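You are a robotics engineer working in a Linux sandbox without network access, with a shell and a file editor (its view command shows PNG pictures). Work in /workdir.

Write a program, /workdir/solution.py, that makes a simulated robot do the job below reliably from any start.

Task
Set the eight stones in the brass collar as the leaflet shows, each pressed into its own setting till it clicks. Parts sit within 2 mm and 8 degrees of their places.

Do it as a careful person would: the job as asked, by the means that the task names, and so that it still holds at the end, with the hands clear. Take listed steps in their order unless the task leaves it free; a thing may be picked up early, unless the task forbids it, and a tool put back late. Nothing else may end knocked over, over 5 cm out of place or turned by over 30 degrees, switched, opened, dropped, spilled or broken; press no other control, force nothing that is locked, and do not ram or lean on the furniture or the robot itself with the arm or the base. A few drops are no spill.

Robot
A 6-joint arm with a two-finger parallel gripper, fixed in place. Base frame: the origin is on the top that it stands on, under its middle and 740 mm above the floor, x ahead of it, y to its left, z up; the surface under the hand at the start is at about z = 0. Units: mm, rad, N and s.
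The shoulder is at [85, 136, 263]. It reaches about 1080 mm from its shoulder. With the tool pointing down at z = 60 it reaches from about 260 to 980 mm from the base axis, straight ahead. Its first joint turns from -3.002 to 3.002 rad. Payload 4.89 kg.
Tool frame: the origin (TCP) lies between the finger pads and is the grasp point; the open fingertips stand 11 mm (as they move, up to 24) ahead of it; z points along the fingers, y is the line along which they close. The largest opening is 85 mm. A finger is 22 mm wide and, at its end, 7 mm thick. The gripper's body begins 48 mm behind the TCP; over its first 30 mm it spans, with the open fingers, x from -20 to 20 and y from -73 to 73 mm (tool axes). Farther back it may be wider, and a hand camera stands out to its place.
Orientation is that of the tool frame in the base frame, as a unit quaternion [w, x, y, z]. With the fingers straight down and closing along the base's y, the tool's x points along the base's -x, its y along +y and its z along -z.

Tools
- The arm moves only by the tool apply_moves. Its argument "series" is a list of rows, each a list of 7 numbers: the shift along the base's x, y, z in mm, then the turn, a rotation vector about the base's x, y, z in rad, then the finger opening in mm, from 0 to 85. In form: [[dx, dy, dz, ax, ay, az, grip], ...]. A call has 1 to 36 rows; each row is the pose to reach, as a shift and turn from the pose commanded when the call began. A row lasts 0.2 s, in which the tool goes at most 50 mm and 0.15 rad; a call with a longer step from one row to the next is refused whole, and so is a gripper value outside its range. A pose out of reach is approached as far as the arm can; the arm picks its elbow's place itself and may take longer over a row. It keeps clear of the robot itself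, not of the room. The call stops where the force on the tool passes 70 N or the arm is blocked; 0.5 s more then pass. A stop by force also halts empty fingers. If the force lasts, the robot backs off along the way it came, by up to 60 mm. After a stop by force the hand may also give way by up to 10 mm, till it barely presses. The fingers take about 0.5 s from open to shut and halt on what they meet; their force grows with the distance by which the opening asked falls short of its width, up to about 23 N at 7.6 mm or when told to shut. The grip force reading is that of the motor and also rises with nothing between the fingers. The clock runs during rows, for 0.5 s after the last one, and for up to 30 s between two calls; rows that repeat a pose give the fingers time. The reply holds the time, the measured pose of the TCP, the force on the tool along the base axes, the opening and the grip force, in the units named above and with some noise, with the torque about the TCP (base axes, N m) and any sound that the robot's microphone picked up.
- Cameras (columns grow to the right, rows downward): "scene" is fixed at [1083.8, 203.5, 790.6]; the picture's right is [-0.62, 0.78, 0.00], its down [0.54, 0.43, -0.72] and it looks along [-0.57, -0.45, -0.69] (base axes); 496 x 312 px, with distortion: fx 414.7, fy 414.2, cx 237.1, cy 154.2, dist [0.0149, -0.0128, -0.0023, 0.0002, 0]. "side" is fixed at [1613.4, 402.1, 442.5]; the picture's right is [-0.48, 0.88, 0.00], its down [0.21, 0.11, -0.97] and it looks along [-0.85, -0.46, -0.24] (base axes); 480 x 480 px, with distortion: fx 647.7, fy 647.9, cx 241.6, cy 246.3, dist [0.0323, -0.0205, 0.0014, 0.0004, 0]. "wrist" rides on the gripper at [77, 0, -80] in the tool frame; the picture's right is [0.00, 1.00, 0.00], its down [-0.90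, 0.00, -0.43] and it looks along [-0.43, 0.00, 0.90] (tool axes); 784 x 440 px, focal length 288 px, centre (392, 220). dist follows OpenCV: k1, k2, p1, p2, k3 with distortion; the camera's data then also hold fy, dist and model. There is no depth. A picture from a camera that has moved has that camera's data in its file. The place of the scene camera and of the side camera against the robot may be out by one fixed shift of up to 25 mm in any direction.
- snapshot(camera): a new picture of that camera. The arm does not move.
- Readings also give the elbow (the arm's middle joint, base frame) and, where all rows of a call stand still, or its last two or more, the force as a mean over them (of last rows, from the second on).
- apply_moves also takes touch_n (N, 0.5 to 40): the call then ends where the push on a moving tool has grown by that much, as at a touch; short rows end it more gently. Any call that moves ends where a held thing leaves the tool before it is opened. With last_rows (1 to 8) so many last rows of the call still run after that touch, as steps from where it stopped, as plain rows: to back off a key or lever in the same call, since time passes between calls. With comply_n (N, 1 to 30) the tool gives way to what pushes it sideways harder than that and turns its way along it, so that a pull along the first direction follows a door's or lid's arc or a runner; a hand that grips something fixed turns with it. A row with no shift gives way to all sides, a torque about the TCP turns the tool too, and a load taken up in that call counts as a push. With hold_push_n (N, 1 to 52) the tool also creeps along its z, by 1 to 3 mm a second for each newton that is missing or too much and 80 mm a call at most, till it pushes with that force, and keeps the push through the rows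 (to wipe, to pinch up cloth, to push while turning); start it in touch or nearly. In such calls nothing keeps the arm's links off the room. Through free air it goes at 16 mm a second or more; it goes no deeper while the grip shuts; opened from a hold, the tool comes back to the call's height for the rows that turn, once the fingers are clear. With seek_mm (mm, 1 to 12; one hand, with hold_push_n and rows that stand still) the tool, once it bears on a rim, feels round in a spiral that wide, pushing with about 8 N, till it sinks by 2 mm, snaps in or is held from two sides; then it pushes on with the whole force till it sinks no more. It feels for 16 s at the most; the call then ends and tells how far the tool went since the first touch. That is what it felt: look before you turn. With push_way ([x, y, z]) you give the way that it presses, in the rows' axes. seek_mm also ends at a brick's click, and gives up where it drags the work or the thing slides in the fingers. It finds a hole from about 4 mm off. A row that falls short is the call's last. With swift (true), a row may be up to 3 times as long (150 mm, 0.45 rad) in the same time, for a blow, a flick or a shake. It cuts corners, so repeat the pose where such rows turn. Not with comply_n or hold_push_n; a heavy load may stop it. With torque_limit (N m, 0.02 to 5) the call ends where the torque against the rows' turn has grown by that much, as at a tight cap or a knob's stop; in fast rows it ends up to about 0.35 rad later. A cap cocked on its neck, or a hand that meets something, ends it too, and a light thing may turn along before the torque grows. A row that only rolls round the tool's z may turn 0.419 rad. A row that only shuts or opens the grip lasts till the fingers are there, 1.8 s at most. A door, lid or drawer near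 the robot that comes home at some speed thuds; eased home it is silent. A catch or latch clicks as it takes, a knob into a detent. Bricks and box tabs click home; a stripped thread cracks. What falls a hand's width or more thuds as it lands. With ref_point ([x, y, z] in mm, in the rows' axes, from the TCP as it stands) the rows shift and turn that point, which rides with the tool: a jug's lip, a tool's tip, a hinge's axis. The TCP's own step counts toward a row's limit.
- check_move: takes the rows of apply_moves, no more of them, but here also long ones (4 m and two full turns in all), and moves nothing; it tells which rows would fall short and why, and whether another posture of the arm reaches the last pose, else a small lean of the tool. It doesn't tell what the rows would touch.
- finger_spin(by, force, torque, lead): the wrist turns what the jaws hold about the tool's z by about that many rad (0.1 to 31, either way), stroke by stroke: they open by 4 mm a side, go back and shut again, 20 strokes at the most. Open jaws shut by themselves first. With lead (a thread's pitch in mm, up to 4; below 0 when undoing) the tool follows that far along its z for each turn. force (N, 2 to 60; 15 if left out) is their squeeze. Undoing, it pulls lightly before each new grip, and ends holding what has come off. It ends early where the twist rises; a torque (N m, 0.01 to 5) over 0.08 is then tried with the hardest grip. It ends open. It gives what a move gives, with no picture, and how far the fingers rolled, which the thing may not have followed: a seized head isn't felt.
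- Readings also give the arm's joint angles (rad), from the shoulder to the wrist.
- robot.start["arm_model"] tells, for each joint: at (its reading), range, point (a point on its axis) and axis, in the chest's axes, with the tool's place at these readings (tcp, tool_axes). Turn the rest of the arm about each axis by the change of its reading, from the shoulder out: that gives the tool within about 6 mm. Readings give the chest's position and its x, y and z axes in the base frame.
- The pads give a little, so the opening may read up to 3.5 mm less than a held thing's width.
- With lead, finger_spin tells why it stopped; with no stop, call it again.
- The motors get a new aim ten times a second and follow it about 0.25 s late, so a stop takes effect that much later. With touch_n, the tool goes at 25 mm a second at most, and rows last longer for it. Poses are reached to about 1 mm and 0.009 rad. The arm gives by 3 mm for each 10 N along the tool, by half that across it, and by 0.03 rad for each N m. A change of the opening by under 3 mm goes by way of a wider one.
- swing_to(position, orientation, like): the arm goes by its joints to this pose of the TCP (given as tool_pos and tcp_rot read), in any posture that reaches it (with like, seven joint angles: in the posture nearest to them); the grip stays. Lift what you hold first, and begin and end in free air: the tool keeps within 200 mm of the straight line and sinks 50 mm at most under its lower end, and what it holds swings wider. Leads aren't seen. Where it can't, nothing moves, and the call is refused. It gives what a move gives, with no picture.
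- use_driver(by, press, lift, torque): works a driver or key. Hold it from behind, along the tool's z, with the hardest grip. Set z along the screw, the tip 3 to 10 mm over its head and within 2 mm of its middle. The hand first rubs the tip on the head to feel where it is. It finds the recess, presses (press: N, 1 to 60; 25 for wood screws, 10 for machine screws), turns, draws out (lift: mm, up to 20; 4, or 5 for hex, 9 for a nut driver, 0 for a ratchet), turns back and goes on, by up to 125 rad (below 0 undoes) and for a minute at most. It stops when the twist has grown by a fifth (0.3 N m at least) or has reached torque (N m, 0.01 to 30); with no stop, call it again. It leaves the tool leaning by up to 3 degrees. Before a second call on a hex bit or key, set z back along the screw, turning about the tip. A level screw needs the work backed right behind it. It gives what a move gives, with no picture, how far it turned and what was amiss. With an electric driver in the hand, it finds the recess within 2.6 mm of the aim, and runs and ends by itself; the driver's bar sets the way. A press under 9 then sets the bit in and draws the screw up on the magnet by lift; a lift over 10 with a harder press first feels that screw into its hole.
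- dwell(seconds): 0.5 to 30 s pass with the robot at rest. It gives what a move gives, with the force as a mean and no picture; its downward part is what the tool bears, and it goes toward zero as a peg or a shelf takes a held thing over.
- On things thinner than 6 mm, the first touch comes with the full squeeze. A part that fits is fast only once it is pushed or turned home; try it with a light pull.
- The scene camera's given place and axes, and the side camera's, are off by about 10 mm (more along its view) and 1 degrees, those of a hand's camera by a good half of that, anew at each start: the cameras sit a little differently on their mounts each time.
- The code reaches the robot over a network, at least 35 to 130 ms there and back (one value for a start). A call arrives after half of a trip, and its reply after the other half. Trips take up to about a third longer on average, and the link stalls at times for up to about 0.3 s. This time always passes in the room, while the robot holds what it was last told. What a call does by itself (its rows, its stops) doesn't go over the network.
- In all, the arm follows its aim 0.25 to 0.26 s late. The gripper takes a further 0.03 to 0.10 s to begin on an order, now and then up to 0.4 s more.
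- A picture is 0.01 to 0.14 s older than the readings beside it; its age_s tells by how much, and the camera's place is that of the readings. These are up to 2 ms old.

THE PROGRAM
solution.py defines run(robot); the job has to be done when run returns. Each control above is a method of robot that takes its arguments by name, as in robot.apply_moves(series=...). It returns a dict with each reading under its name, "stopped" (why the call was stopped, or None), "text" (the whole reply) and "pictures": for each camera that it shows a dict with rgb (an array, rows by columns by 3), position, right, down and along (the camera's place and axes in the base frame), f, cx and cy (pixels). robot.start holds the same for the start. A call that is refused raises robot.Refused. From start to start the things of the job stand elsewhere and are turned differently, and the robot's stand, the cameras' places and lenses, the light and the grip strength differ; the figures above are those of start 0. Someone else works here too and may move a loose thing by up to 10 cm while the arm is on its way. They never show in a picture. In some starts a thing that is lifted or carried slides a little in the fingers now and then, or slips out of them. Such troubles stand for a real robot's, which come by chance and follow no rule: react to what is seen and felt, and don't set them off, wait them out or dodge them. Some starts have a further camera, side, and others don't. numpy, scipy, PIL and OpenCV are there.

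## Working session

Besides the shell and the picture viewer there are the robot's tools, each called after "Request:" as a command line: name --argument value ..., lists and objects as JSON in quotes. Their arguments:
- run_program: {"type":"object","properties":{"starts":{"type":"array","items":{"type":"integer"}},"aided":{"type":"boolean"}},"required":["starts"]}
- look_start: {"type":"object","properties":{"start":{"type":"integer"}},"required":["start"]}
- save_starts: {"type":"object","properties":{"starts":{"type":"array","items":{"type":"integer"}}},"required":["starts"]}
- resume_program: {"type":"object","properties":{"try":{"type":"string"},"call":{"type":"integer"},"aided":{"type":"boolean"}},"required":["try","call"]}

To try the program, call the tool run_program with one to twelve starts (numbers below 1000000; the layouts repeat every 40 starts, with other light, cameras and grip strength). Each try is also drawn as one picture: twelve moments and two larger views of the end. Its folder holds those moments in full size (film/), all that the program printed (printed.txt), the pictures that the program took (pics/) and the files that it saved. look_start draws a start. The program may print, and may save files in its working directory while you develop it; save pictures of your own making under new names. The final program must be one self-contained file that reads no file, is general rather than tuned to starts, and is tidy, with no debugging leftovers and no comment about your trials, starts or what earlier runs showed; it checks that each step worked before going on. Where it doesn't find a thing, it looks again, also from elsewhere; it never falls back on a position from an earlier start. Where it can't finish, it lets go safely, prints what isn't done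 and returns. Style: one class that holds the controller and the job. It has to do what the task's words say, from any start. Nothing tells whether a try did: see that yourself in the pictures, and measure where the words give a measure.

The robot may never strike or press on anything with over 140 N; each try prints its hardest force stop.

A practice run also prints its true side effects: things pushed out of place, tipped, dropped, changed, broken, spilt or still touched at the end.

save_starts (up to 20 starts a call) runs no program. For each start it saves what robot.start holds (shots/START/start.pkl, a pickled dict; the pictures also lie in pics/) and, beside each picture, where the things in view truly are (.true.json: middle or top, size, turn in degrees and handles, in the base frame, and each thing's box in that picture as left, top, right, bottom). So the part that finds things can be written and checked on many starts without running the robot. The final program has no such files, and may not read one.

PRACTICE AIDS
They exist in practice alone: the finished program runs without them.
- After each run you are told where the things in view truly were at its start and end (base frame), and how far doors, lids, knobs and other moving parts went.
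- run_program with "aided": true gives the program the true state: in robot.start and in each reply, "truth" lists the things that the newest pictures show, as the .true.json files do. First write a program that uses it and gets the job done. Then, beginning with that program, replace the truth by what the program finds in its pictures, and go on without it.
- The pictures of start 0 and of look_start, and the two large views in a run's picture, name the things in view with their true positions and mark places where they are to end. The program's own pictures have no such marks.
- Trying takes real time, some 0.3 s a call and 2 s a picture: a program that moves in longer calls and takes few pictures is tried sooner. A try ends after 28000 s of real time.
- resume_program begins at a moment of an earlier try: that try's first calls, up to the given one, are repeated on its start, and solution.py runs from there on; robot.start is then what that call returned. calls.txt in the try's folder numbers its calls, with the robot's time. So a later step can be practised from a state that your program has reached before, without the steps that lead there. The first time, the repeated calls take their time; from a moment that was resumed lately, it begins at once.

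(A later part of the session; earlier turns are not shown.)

View /workdir/dev/m0.png

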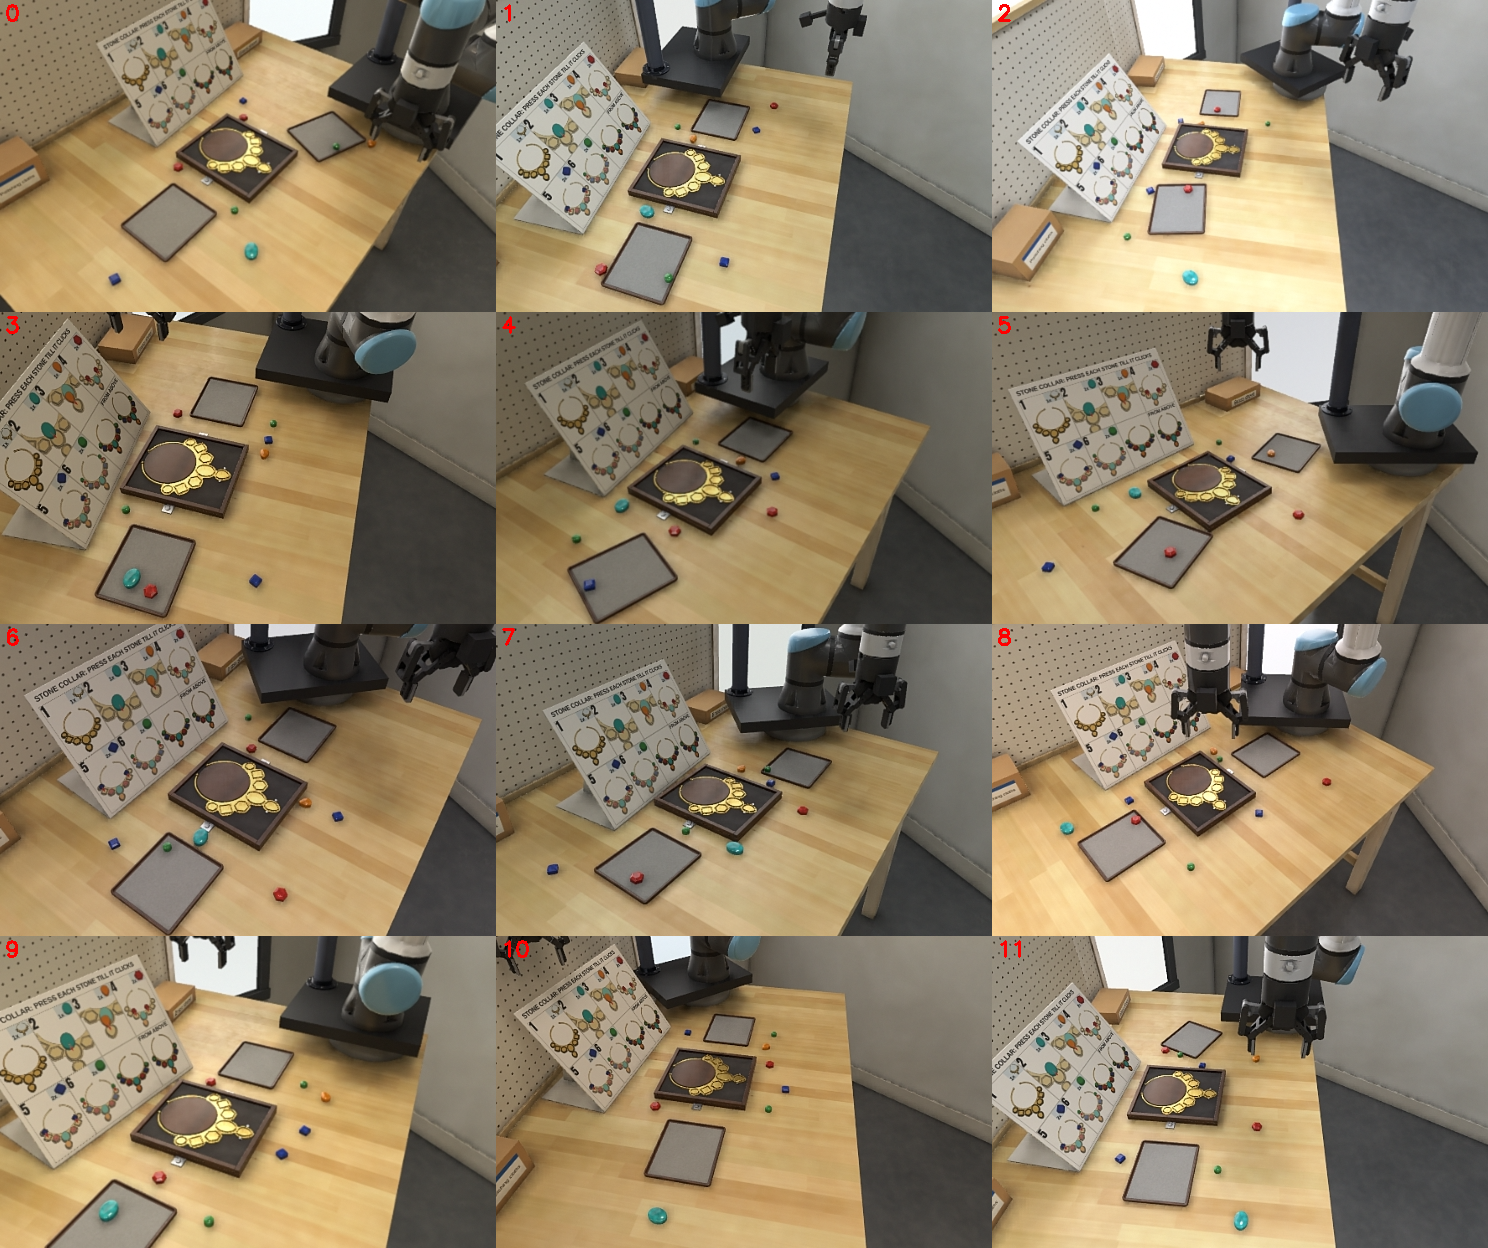

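View /workdir/dev/m1.png

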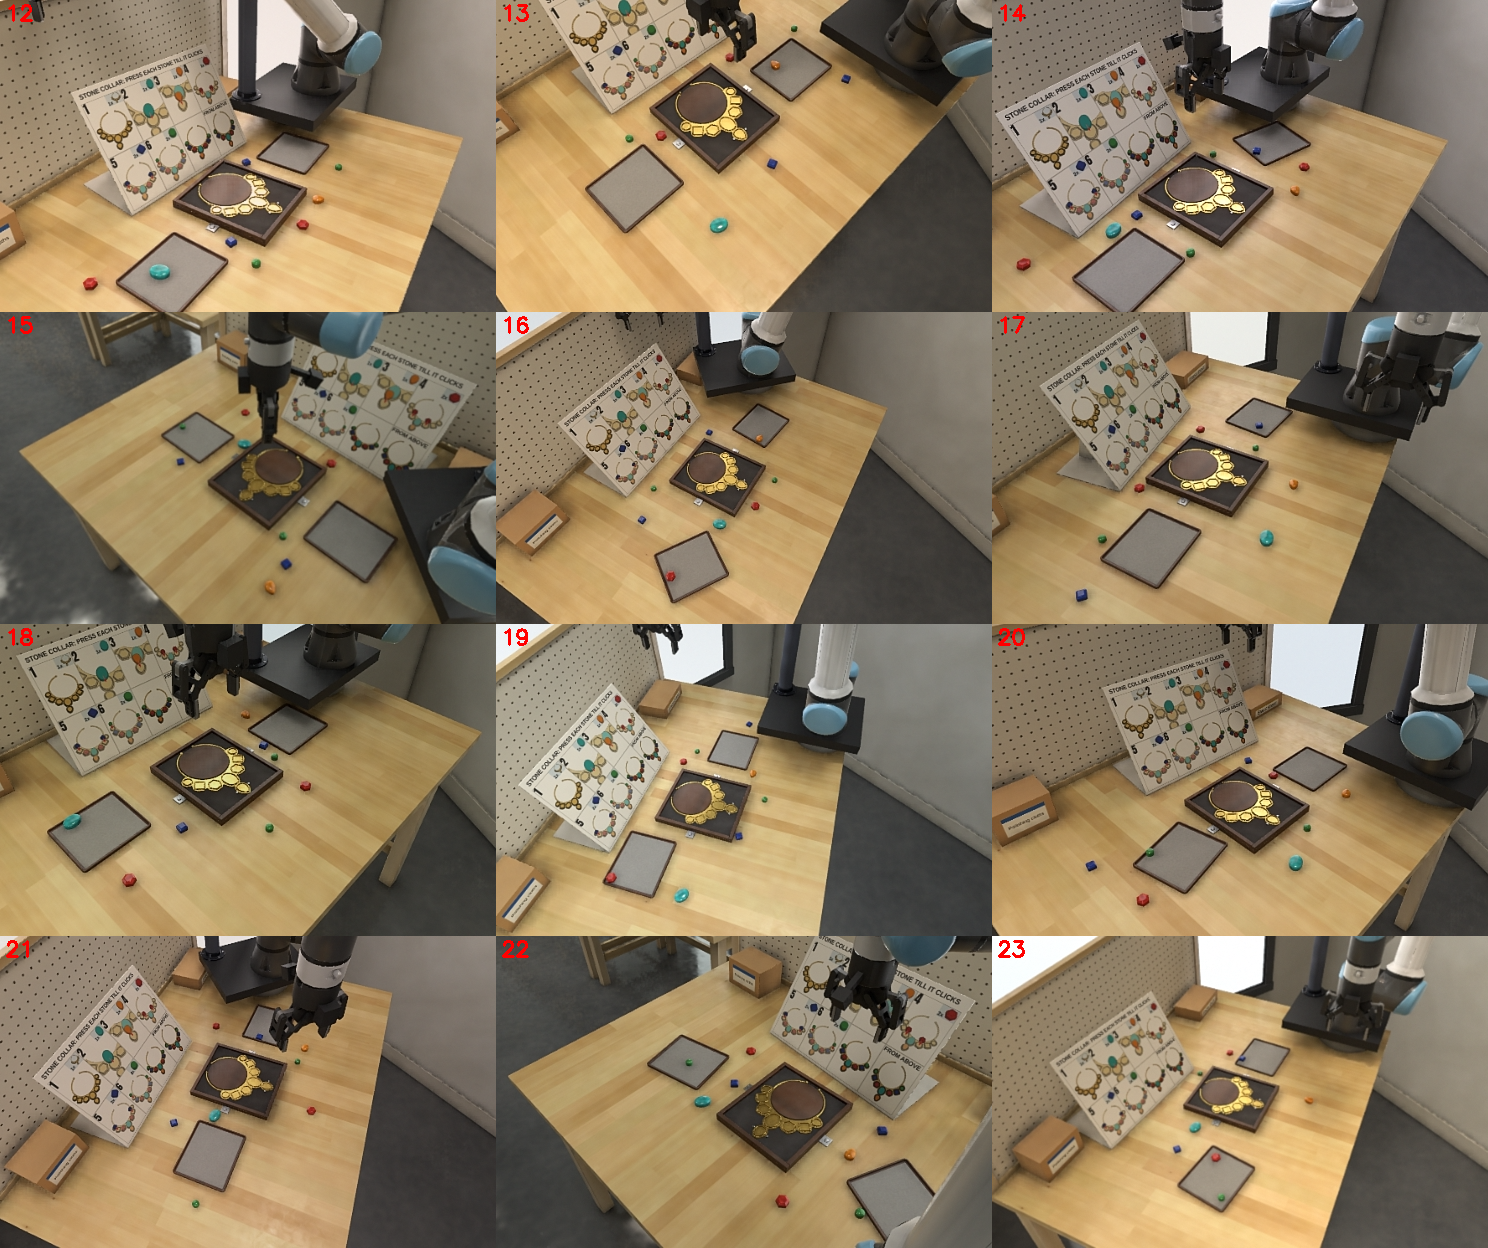

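View /workdir/dev/m2.png

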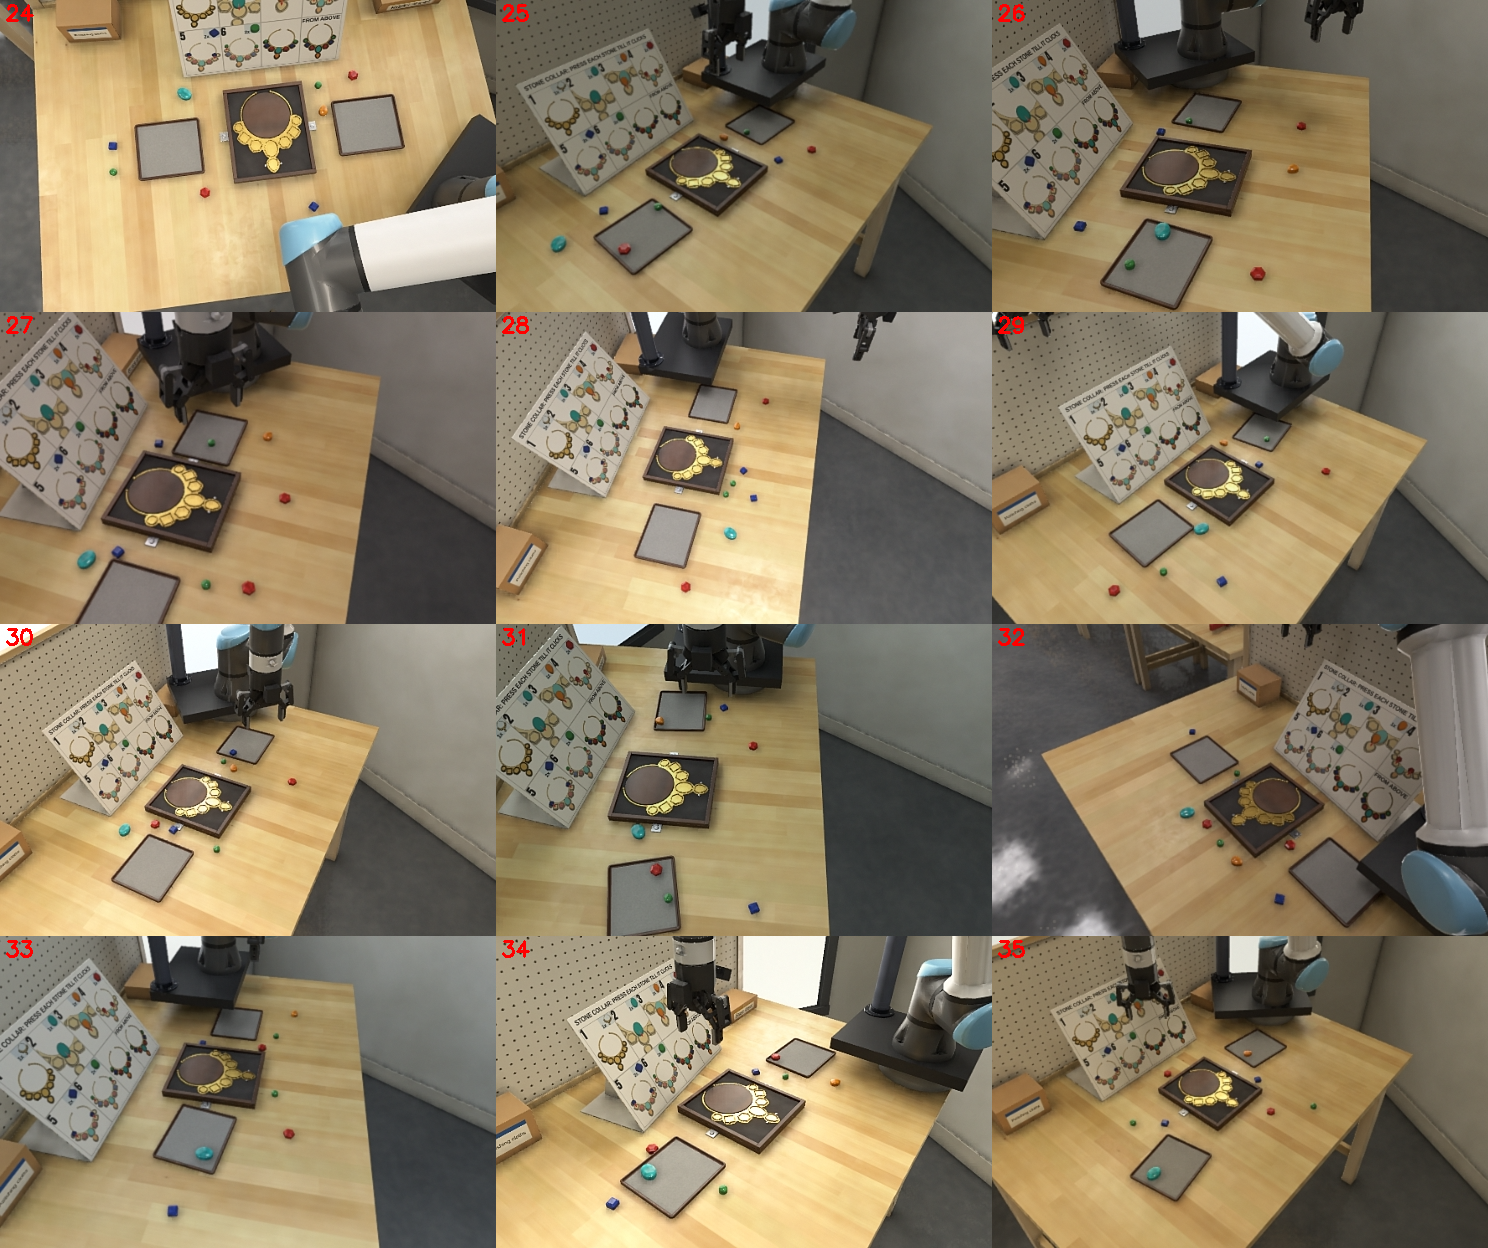

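View /workdir/dev/m3.png

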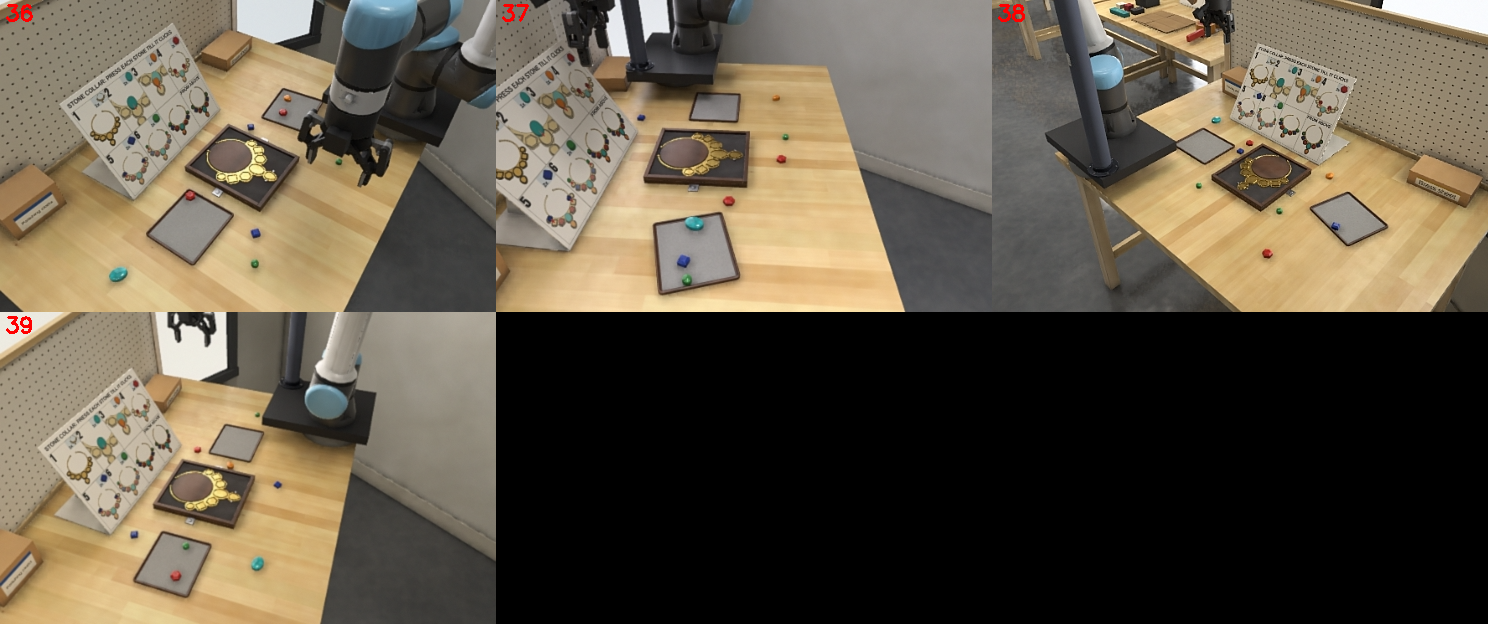

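```bash
cd /workdir; cat > dev/base.py <<'E'
import numpy as np, pickle, time
from scipy.spatial.transform import Rotation as Rot
def quatR(q): return Rot.from_quat([q[1],q[2],q[3],q[0]]).as_matrix()
def Rquat(R):
    q=Rot.from_matrix(R).as_quat(); return [q[3],q[0],q[1],q[2]]
R0=np.diag([-1.,1,-1])
def Rz(a): return Rot.from_rotvec([0,0,a]).as_matrix()
def Ry(a): return Rot.from_rotvec([0,a,0]).as_matrix()
def Rx(a): return Rot.from_rotvec([a,0,0]).as_matrix()
class Arm:
    def __init__(s,robot):
        s.r=robot; s.last=robot.start
        s.p=np.array(s.last['tool_pos'],float); s.R=quatR(s.last['tcp_rot']); s.g=85; s.log=[]
    def go(s,p,R=None,g=None,step=45,hold=1,**kw):
        R=s.R if R is None else R; g=s.g if g is None else g
        d=np.array(p,float)-s.p; rv=Rot.from_matrix(R@s.R.T).as_rotvec()
        n=max(1,int(np.ceil(max(np.linalg.norm(d)/step,np.linalg.norm(rv)/0.14))))
        rows=[[*(d*i/n),*(rv*i/n),g] for i in range(1,n+1)]
        rows+=[rows[-1]]*hold
        rows=[[float(v) for v in r] for r in rows]
        s.last=s.r.apply_moves(series=rows,**kw)
        s.p=np.array(p,float); s.R=R; s.g=g
        if s.last['stopped']:
            s.p=np.array(s.last['tool_pos'],float)
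        return s.last
    def snap(s,tag,cam='wrist'):
        r=s.r.snapshot(camera=cam); s.log.append((tag,r)); return r
    def save(s,name='log.pkl'):
        pickle.dump(s.log,open(name,'wb'))
E
cat dev/base.py > solution.py; cat >> solution.py <<'E'
def run(robot):
    a=Arm(robot)
    print(robot.start.get('truth'))
    r=a.go([450,-200,250]); print(r['text'], r['pictures'].keys(), r.keys())
    r=a.snap('a'); print(r['text'], r.keys())
    # camera on the +y side looking to -y
    R=Rz(-np.pi/2)@R0
    r=a.go([450,-300,200],R); print(r['text']); a.snap('b')
    r=a.go([450,-330,130],R@Ry(-0.5)); print(r['text']); a.snap('c')
    r=a.go([520,-380,120],R@Ry(-0.5)); print(r['text']); a.snap('c2')
    r=a.go([380,-380,120],R@Ry(-0.5)); print(r['text']); a.snap('c3')
    r=a.go([450,-280,120],R); print(r['text']); a.snap('d')
    r=a.go([450,-280,70],R); print(r['text']); a.snap('e')
    r=a.go([450,-200,100],R@Ry(0.44)); print(r['text']); a.snap('f')
    r=a.go([450,-200,100],g=0); r=a.go([450,-200,100],hold=3); print(r['text']); a.snap('g')
    a.save()
E
```

```text
(no output)
```

Request:
run_program --starts '[0]' --aided true

```text
start 0: the program ran to its end; ended at 17 s after 19 calls; force stops 0; side effects: none; picture: runs/004_start0/film.png
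truly, at the start (base frame, mm): oval turquoise stone middle [658.0, -93.0, 7.0], turned -54.0 degrees; teardrop amber stone middle [182.0, -47.0, 7.0], turned 96.0 degrees; six-sided coral stone middle [316.0, -388.0, 7.0], turned -125.0 degrees; six-sided coral stone middle [580.0, -393.0, 7.0], turned 49.0 degrees; square lapis stone middle [886.0, -267.0, 7.0], turned 119.0 degrees; square lapis stone middle [254.0, -439.0, 7.0], turned -51.0 degrees; round jade stone middle [595.0, -191.0, 7.0], turned -114.0 degrees; round jade stone middle [257.0, -114.0, 11.0], turned -144.0 degrees; stone tray middle [228.0, -162.0, 5.0], turned 159.0 degrees; brass collar middle [450.0, -302.0, 17.0], turned 180.0 degrees
truly, at the end (base frame, mm): oval turquoise stone middle [658.0, -93.0, 7.0], turned -54.0 degrees; teardrop amber stone middle [182.0, -47.0, 7.0], turned 96.0 degrees; six-sided coral stone middle [580.0, -393.0, 7.0], turned 49.0 degrees; square lapis stone middle [886.0, -267.0, 7.0], turned 119.0 degrees; square lapis stone middle [254.0, -439.0, 7.0], turned -51.0 degrees; round jade stone middle [595.0, -191.0, 7.0], turned -114.0 degrees; round jade stone middle [257.0, -114.0, 11.0], turned -144.0 degrees; brass collar middle [450.0, -302.0, 17.0], turned 180.0 degrees; stone tray middle [228.0, -162.0, 5.0], turned 159.0 degrees; stone tray middle [710.0, -290.0, 5.0], turned -180.0 degrees; leaflet middle [361.0, -603.0, 133.0], turned -175.0 degrees
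.2
tool_pos: [519.8, -377.3, 119.6]
tcp_rot: [0.174, 0.685, 0.685, -0.174]
force: [-1.0, 0.0, 0.5]
torque: [0.02, -0.01, -0.01]
opening: 85.2
grip_force: 0.2
joint angles: [-0.773, 0.525, 0.0, 2.065, 2.953, 1.92, 0.733]
elbow: [216.9, -143.8, 630.1]
joints allow a turn about the tool's z of: [2.269, -3.665]
chest position: [-0.1, -0.1, 263.1]
chest axes: [[1.0, 0.0, 0.0], [0.0, 1.0, 0.0], [0.0, 0.0, 1.0]]
t: 9.8
tool_pos: [377.9, -378.5, 120.2]
tcp_rot: [0.175, 0.685, 0.685, -0.174]
force: [0.7, -0.1, -0.3]
torque: [0.01, 0.02, -0.03]
opening: 85.2
grip_force: 0.1
joint angles: [-1.023, 0.386, 0.0, 2.393, 3.215, 1.82, 0.492]
elbow: [149.4, -133.3, 654.2]
joints allow a turn about the tool's z of: [2.443, -3.491]
chest position: [-0.1, -0.1, 263.1]
chest axes: [[1.0, 0.0, 0.0], [0.0, 1.0, 0.0], [0.0, 0.0, 1.0]]
t: 11.5
tool_pos: [449.7, -279.9, 117.6]
tcp_rot: [0.001, 0.707, 0.707, -0.002]
force: [0.3, -0.5, 0.4]
torque: [0.01, -0.05, 0.01]
opening: 85.2
grip_force: 0.0
joint angles: [-0.904, 0.29, 0.0, 2.197, 2.489, 1.574, 0.667]
elbow: [141.5, -91.1, 668.2]
joints allow a turn about the tool's z of: [2.269, -3.665]
chest position: [-0.1, -0.1, 263.1]
chest axes: [[1.0, 0.0, 0.0], [0.0, 1.0, 0.0], [0.0, 0.0, 1.0]]
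t: 12.8
tool_pos: [449.2, -279.4, 71.2]
tcp_rot: [0.001, 0.707, 0.707, -0.001]
force: [-0.5, -0.1, -0.1]
torque: [0.01, 0.0, -0.04]
opening: 85.2
grip_force: 0.1
joint angles: [-0.904, 0.403, 0.0, 2.224, 2.628, 1.574, 0.667]
elbow: [169.5, -125.9, 652.4]
joints allow a turn about the tool's z of: [2.269, -3.665]
chest position: [-0.1, -0.1, 263.1]
chest axes: [[1.0, 0.0, 0.0], [0.0, 1.0, 0.0], [0.0, 0.0, 1.0]]
t: 14.4
tool_pos: [450.0, -200.1, 99.5]
tcp_rot: [-0.154, 0.691, 0.69, 0.154]
force: [0.7, 0.6, 0.2]
torque: [0.03, 0.01, 0.01]
opening: 85.2
grip_force: 0.0
joint angles: [-0.935, 0.34, 0.0, 2.143, 2.121, 1.316, 0.588]
elbow: [150.5, -108.4, 665.0]
joints allow a turn about the tool's z of: [2.443, -3.491]
chest position: [-0.1, -0.1, 263.1]
chest axes: [[1.0, 0.0, 0.0], [0.0, 1.0, 0.0], [0.0, 0.0, 1.0]]
t: 17.3
tool_pos: [450.0, -200.1, 99.4]
tcp_rot: [-0.154, 0.691, 0.69, 0.154]
force: [-0.5, -0.1, -0.1]
mean force: [-0.08, -0.07, 0.06]
torque: [0.0, 0.0, 0.01]
opening: 0.1
grip_force: 18.5
joint angles: [-0.935, 0.34, 0.0, 2.143, 2.121, 1.314, 0.588]
elbow: [150.5, -108.4, 665.0]
joints allow a turn about the tool's z of: [2.443, -3.491]
chest position: [-0.1, -0.1, 263.1]
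chest axes: [[1.0, 0.0, 0.0], [0.0, 1.0, 0.0], [0.0, 0.0, 1.0]]
```

```bash
cd /workdir; ls runs/004_start0 runs/004_start0/pics; head -c 3500 runs/004_start0/printed.txt; cat runs/004_start0/calls.txt | cut -c1-200
```

```text
runs/004_start0:
calls.txt
film
film.png
log.pkl
pics
printed.txt
solution.py

runs/004_start0/pics:
000_scene.json
000_scene.png
000_side.json
000_side.png
000_wrist.json
000_wrist.png
002_wrist.json
002_wrist.png
005_wrist.json
005_wrist.png
007_wrist.json
007_wrist.png
009_wrist.json
009_wrist.png
011_wrist.json
011_wrist.png
014_wrist.json
014_wrist.png
016_wrist.json
016_wrist.png
018_wrist.json
018_wrist.png
022_wrist.json
022_wrist.png
[{'name': 'oval turquoise stone', 'centre': [658.0, -93.0, 7.0], 'size': [30.0, 40.0, 13.0], 'yaw': -54.0, 'tilt': 0, 'foot_top_z': [0.0, 13.0]}, {'name': 'teardrop amber stone', 'centre': [182.0, -47.0, 7.0], 'size': [22.0, 28.0, 13.0], 'yaw': 96.0, 'tilt': 0, 'foot_top_z': [0.0, 13.0]}, {'name': 'six-sided coral stone', 'centre': [316.0, -388.0, 7.0], 'size': [28.0, 24.0, 13.0], 'yaw': -125.0, 'tilt': 0, 'foot_top_z': [0.0, 13.0]}, {'name': 'six-sided coral stone', 'centre': [580.0, -393.0, 7.0], 'size': [28.0, 24.0, 13.0], 'yaw': 49.0, 'tilt': 0, 'foot_top_z': [0.0, 13.0]}, {'name': 'square lapis stone', 'centre': [886.0, -267.0, 7.0], 'size': [25.0, 25.0, 13.0], 'yaw': 119.0, 'tilt': 0, 'foot_top_z': [0.0, 13.0]}, {'name': 'square lapis stone', 'centre': [254.0, -439.0, 7.0], 'size': [25.0, 25.0, 13.0], 'yaw': -51.0, 'tilt': 0, 'foot_top_z': [0.0, 13.0]}, {'name': 'round jade stone', 'centre': [595.0, -191.0, 7.0], 'size': [18.0, 18.0, 13.0], 'yaw': -114.0, 'tilt': 0, 'foot_top_z': [0.0, 13.0]}, {'name': 'round jade stone', 'centre': [257.0, -114.0, 11.0], 'size': [18.0, 18.0, 13.0], 'yaw': -144.0, 'tilt':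 0, 'foot_top_z': [4.0, 17.0]}, {'name': 'stone tray', 'centre': [228.0, -162.0, 5.0], 'size': [170.0, 150.0, 9.0], 'yaw': 159.0, 'tilt': 0, 'foot_top_z': [0.0, 9.0]}, {'name': 'brass collar', 'centre': [450.0, -302.0, 17.0], 'size': [179.0, 217.0, 7.0], 'yaw': 180.0, 'tilt': 0, 'foot_top_z': [13.0, 21.0]}]
t: 2.0
tool_pos: [448.7, -201.4, 251.2]
tcp_rot: [0.0, 0.0, 1.0, 0.001]
force: [0.6, 0.0, -0.5]
torque: [-0.05, -0.01, -0.02]
opening: 85.2
grip_force: 0.0
joint angles: [-0.789, -0.056, 0.0, 2.145, 2.087, 1.569, -0.789]
elbow: [50.7, 21.9, 686.6]
joints allow a turn about the tool's z of: [3.84, -2.269]
chest position: [-0.1, -0.2, 263.1]
chest axes: [[1.0, -0.0001, 0.0], [0.0001, 1.0, 0.0], [0.0, 0.0, 1.0]] dict_keys([]) dict_keys(['stopped', 'text', 't', 'tool_pos', 'tcp_rot', 'force', 'torque', 'opening', 'grip_force', 'joint angles', 'elbow', "joints allow a turn about the tool's z of", 'chest position', 'chest axes', 'truth', 'pictures'])
taken dict_keys(['stopped', 'text', 'taken', 'truth', 'pictures'])
t: 5.2
tool_pos: [450.0, -298.8, 200.6]
tcp_rot: [0.001, 0.707, 0.707, -0.001]
force: [0.1, 0.9, -0.2]
torque: [-0.03, 0.0, -0.01]
opening: 85.2
grip_force: 0.0
joint angles: [-0.93, 0.148, 0.0, 2.084, 2.232, 1.573, 0.641]
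elbow: [103.8, -44.1, 683.4]
joints allow a turn about the tool's z of: [2.269, -3.665]
chest position: [-0.1, -0.1, 263.1]
chest axes: [[1.0, 0.0, 0.0], [0.0, 1.0, 0.0], [0.0, 0.0, 1.0]]
t: 6.9
tool_pos: [448.6, -328.2, 130.7]
tcp_rot: [0.175, 0.685, 0.685, -0.174]
force: [0.3, -0.2, 0.0]
torque: [0.05, 0.01, 0.01]
opening: 85.2
grip_force: 0.1
joint angles: [-0.808, 0.375, 0.0, 2.309, 3.061, 1.906, 0.698]
elbow: [172.4, -106.2, 654.9]
joints allow a turn about the tool's z of: [2.269, -3.665]
chest position: [-0.1, -0.1, 263.1]
chest axes: [[1.0, 0.0, 0.0], [0.0, 1.0, 0.0], [0.0, 0.0, 1.0]]
t: 8.2
tool_pos: [519.8, -377.3, 119.6]
tcp_rot: [0.174, 0.685, 0.685, -0.174]
force: [-1.0, 0.0, 0.5]
torque: [0.02, -0.01, -0.01]
opening: 85.2
grip_force: 0.2
joint angles: [-0.773, 0.525, 0.0, 2.065, 2.953, 1.92, 0.733]
elbow: [216.9, -143.8, 630.1]
joints allow a turn about the tool's z of: [2.269, -3.665]
chest position: [-0.1, -0.1, 263.1]
chest axes: [[1.0, 0.0, 0.0], [0.0, 1.0, 0.0], [0.0, 0.0, 1.0]]
t: 9.8
tool_pos: [377.9, -378.5, 120.2]
tcp_rot: [0.175, 0.685, 0.685, -0.174]
force: [0.7, -0.1, -0.3]
torq1 2.0 s apply_moves
2 2.1 s snapshot
3 5.2 s apply_moves
4 5.3 s snapshot
5 6.9 s apply_moves
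6 7.0 s snapshot
7 8.2 s apply_moves
8 8.2 s snapshot
9 9.8 s apply_moves
10 9.9 s snapshot
11 11.5 s apply_moves
12 11.6 s snapshot
13 12.8 s apply_moves
14 12.8 s snapshot
15 14.4 s apply_moves
16 14.5 s snapshot
17 15.9 s apply_moves
18 17.3 s apply_moves
19 17.4 s snapshot
```

View /workdir/runs/004_start0/film.png

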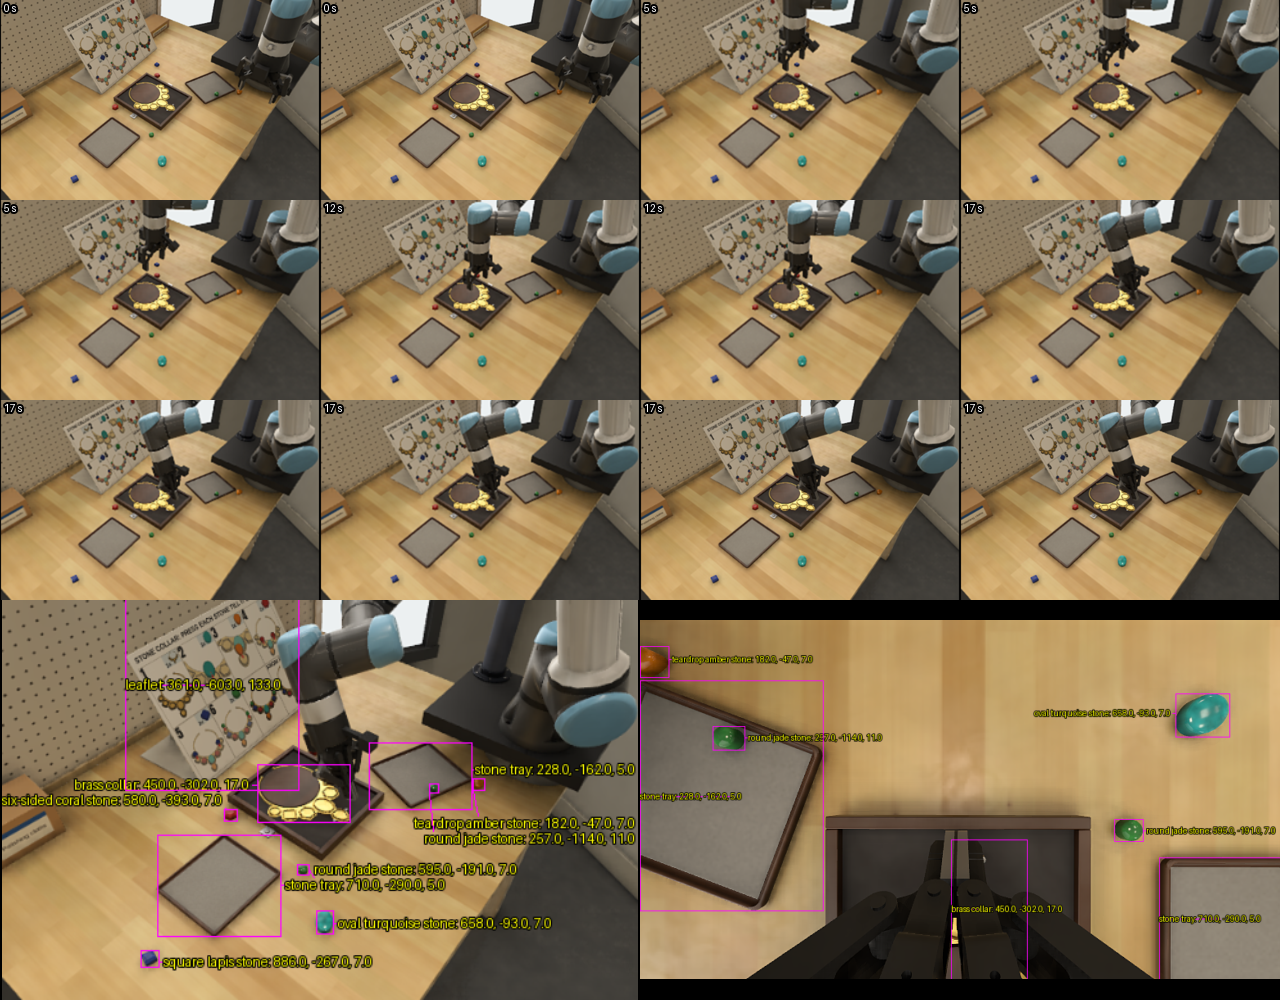

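View /workdir/runs/004_start0/pics/009_wrist.png

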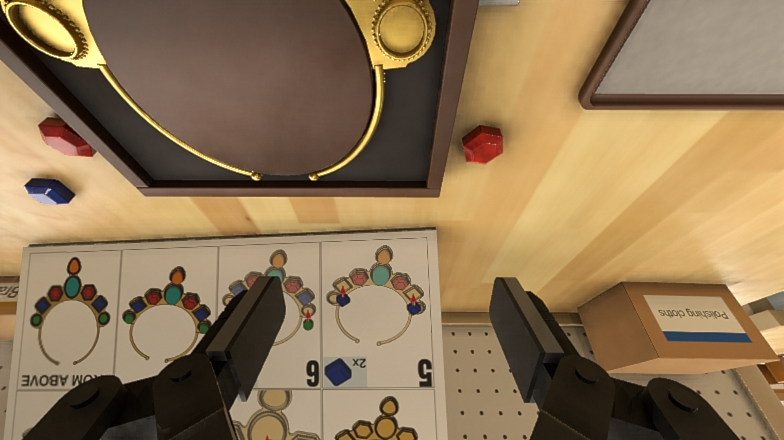

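View /workdir/runs/004_start0/pics/011_wrist.png

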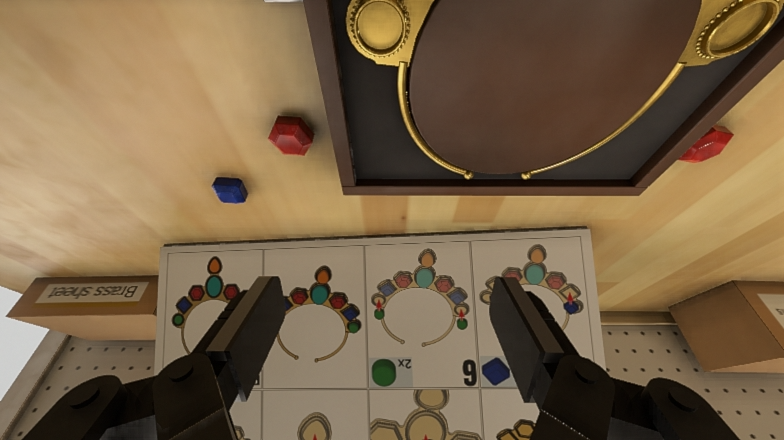

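View /workdir/runs/004_start0/pics/016_wrist.png

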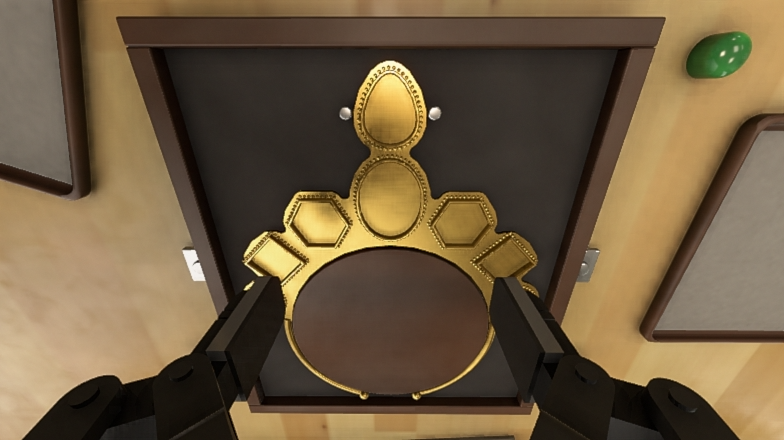

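```bash
cd /workdir; cat dev/base.py > solution.py; cat >> solution.py <<'E'
def run(robot):
    a=Arm(robot)
    def S(tag):
        a.go(a.p,hold=1); r=a.snap(tag); r['pose']={k:a.last[k] for k in ('tool_pos','tcp_rot','opening','joint angles')}
        print(tag,a.last['tool_pos'],a.last['stopped'])
    r=a.go([450,-200,250])
    R=Rz(-np.pi/2)@R0
    a.go([450,-300,300],R)
    a.go([450,-430,300],R@Ry(-0.3)); S('leaf1')
    a.go([300,-440,300],R@Ry(-0.3)); S('leaf2')
    a.go([480,-470,250],R@Ry(-0.5)); S('leaf3')
    a.go([450,-300,250],R)
    T=R@Ry(0.44)
    a.go([450,-330,120],T); S('top0')
    a.go([450,-270,50],T); S('top1')
    a.go([450,-320,50],T); S('top2')
    a.go([500,-335,50],T); S('top3')
    a.go([400,-335,50],T); S('top4')
    a.go([450,-370,50],T); S('top5')
    a.go([450,-300,150],R0)
    a.go([450,-280,60],R0); S('r0')
    R=Rz(np.pi/2)@R0
    a.go([450,-280,150],R0)
    a.go([450,-240,150],R)
    a.go([450,-220,60],R); S('r90')
    a.go([450,-200,150],R)
    a.go([500,-100,150],R0)
    # side views of the turquoise stone
    a.go([658,-93,60],R0); S('turq0')
    a.go([600,-93,40],R0@Ry(-0.9)); S('turq1')
    a.go([600,-93,150],R0)
    a.go([400,-100,250],R0); S('stand0')
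    a.go([300,-100,350],R0); S('stand1')
    a.snap('sc','scene'); a.snap('si','side')
    a.save()
E
```

```text
(no output)
```

Request:
run_program --starts '[0]' --aided true

```text
start 0: the program ran to its end; ended at 60 s after 56 calls; force stops 0; side effects: none; picture: runs/005_start0/film.png
truly, at the start (base frame, mm): oval turquoise stone middle [658.0, -93.0, 7.0], turned -54.0 degrees; teardrop amber stone middle [182.0, -47.0, 7.0], turned 96.0 degrees; six-sided coral stone middle [316.0, -388.0, 7.0], turned -125.0 degrees; six-sided coral stone middle [580.0, -393.0, 7.0], turned 49.0 degrees; square lapis stone middle [886.0, -267.0, 7.0], turned 119.0 degrees; square lapis stone middle [254.0, -439.0, 7.0], turned -51.0 degrees; round jade stone middle [595.0, -191.0, 7.0], turned -114.0 degrees; round jade stone middle [257.0, -114.0, 11.0], turned -144.0 degrees; stone tray middle [228.0, -162.0, 5.0], turned 159.0 degrees; brass collar middle [450.0, -302.0, 17.0], turned 180.0 degrees
truly, at the end (base frame, mm): oval turquoise stone middle [750.0, -74.0, 7.0], turned -54.0 degrees; teardrop amber stone middle [182.0, -47.0, 7.0], turned 96.0 degrees; six-sided coral stone middle [316.0, -388.0, 7.0], turned -125.0 degrees; six-sided coral stone middle [580.0, -393.0, 7.0], turned 49.0 degrees; square lapis stone middle [886.0, -267.0, 7.0], turned 119.0 degrees; square lapis stone middle [254.0, -439.0, 7.0], turned -51.0 degrees; round jade stone middle [595.0, -191.0, 7.0], turned -114.0 degrees; round jade stone middle [257.0, -114.0, 11.0], turned -144.0 degrees; stone tray middle [228.0, -162.0, 5.0], turned 159.0 degrees; brass collar middle [450.0, -302.0, 17.0], turned 180.0 degrees
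leaf1 [449.8, -426.2, 301.1] None
leaf2 [298.2, -437.4, 299.7] None
leaf3 [479.4, -467.5, 248.7] None
top0 [447.4, -330.9, 118.5] None
top1 [450.3, -271.4, 49.4] None
top2 [449.5, -319.8, 50.1] None
top3 [499.8, -335.8, 51.1] None
top4 [401.4, -335.4, 50.0] None
top5 [450.9, -373.0, 49.0] None
r0 [452.4, -281.1, 57.7] None
r90 [447.9, -219.1, 60.4] None
turq0 [657.4, -92.7, 59.7] None
turq1 [601.2, -93.7, 41.1] None
stand0 [402.4, -101.3, 248.0] None
stand1 [302.3, -98.7, 347.0] None
```

```bash
cd /workdir; cat > dev/show.py <<'E'
import pickle,sys,cv2,numpy as np
def load(run): return dict(pickle.load(open(run+'/log.pkl','rb')))
def img(r,cam=None):
    p=r['pictures']; k=cam or list(p)[0]; return p[k]['rgb'][:,:,::-1].copy()
if __name__=='__main__':
    L=load(sys.argv[1]); ims=[img(L[t]) for t in sys.argv[2:]]
    if len(ims)%2: ims.append(np.zeros_like(ims[0]))
    cv2.imwrite('dev/o.png',np.vstack([np.hstack(ims[i:i+2]) for i in range(0,len(ims),2)]))
E
python3 - <<'E'
import sys; sys.path.insert(0,'dev')
from show import *
L=load('runs/005_start0')
ims=[cv2.rotate(img(L[t]),cv2.ROTATE_180) for t in ['leaf1','leaf2','leaf3']]
ims=[cv2.resize(i[:, 100:700],None,fx=1.3,fy=1.3,interpolation=cv2.INTER_CUBIC) for i in ims]
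cv2.imwrite('dev/o1.png',np.vstack([np.hstack(ims[:2]),np.hstack([ims[2],ims[2]*0])]))
E
python3 dev/show.py runs/005_start0 top0 top1 top2 top3 r0 r90
```

```text
(no output)
```

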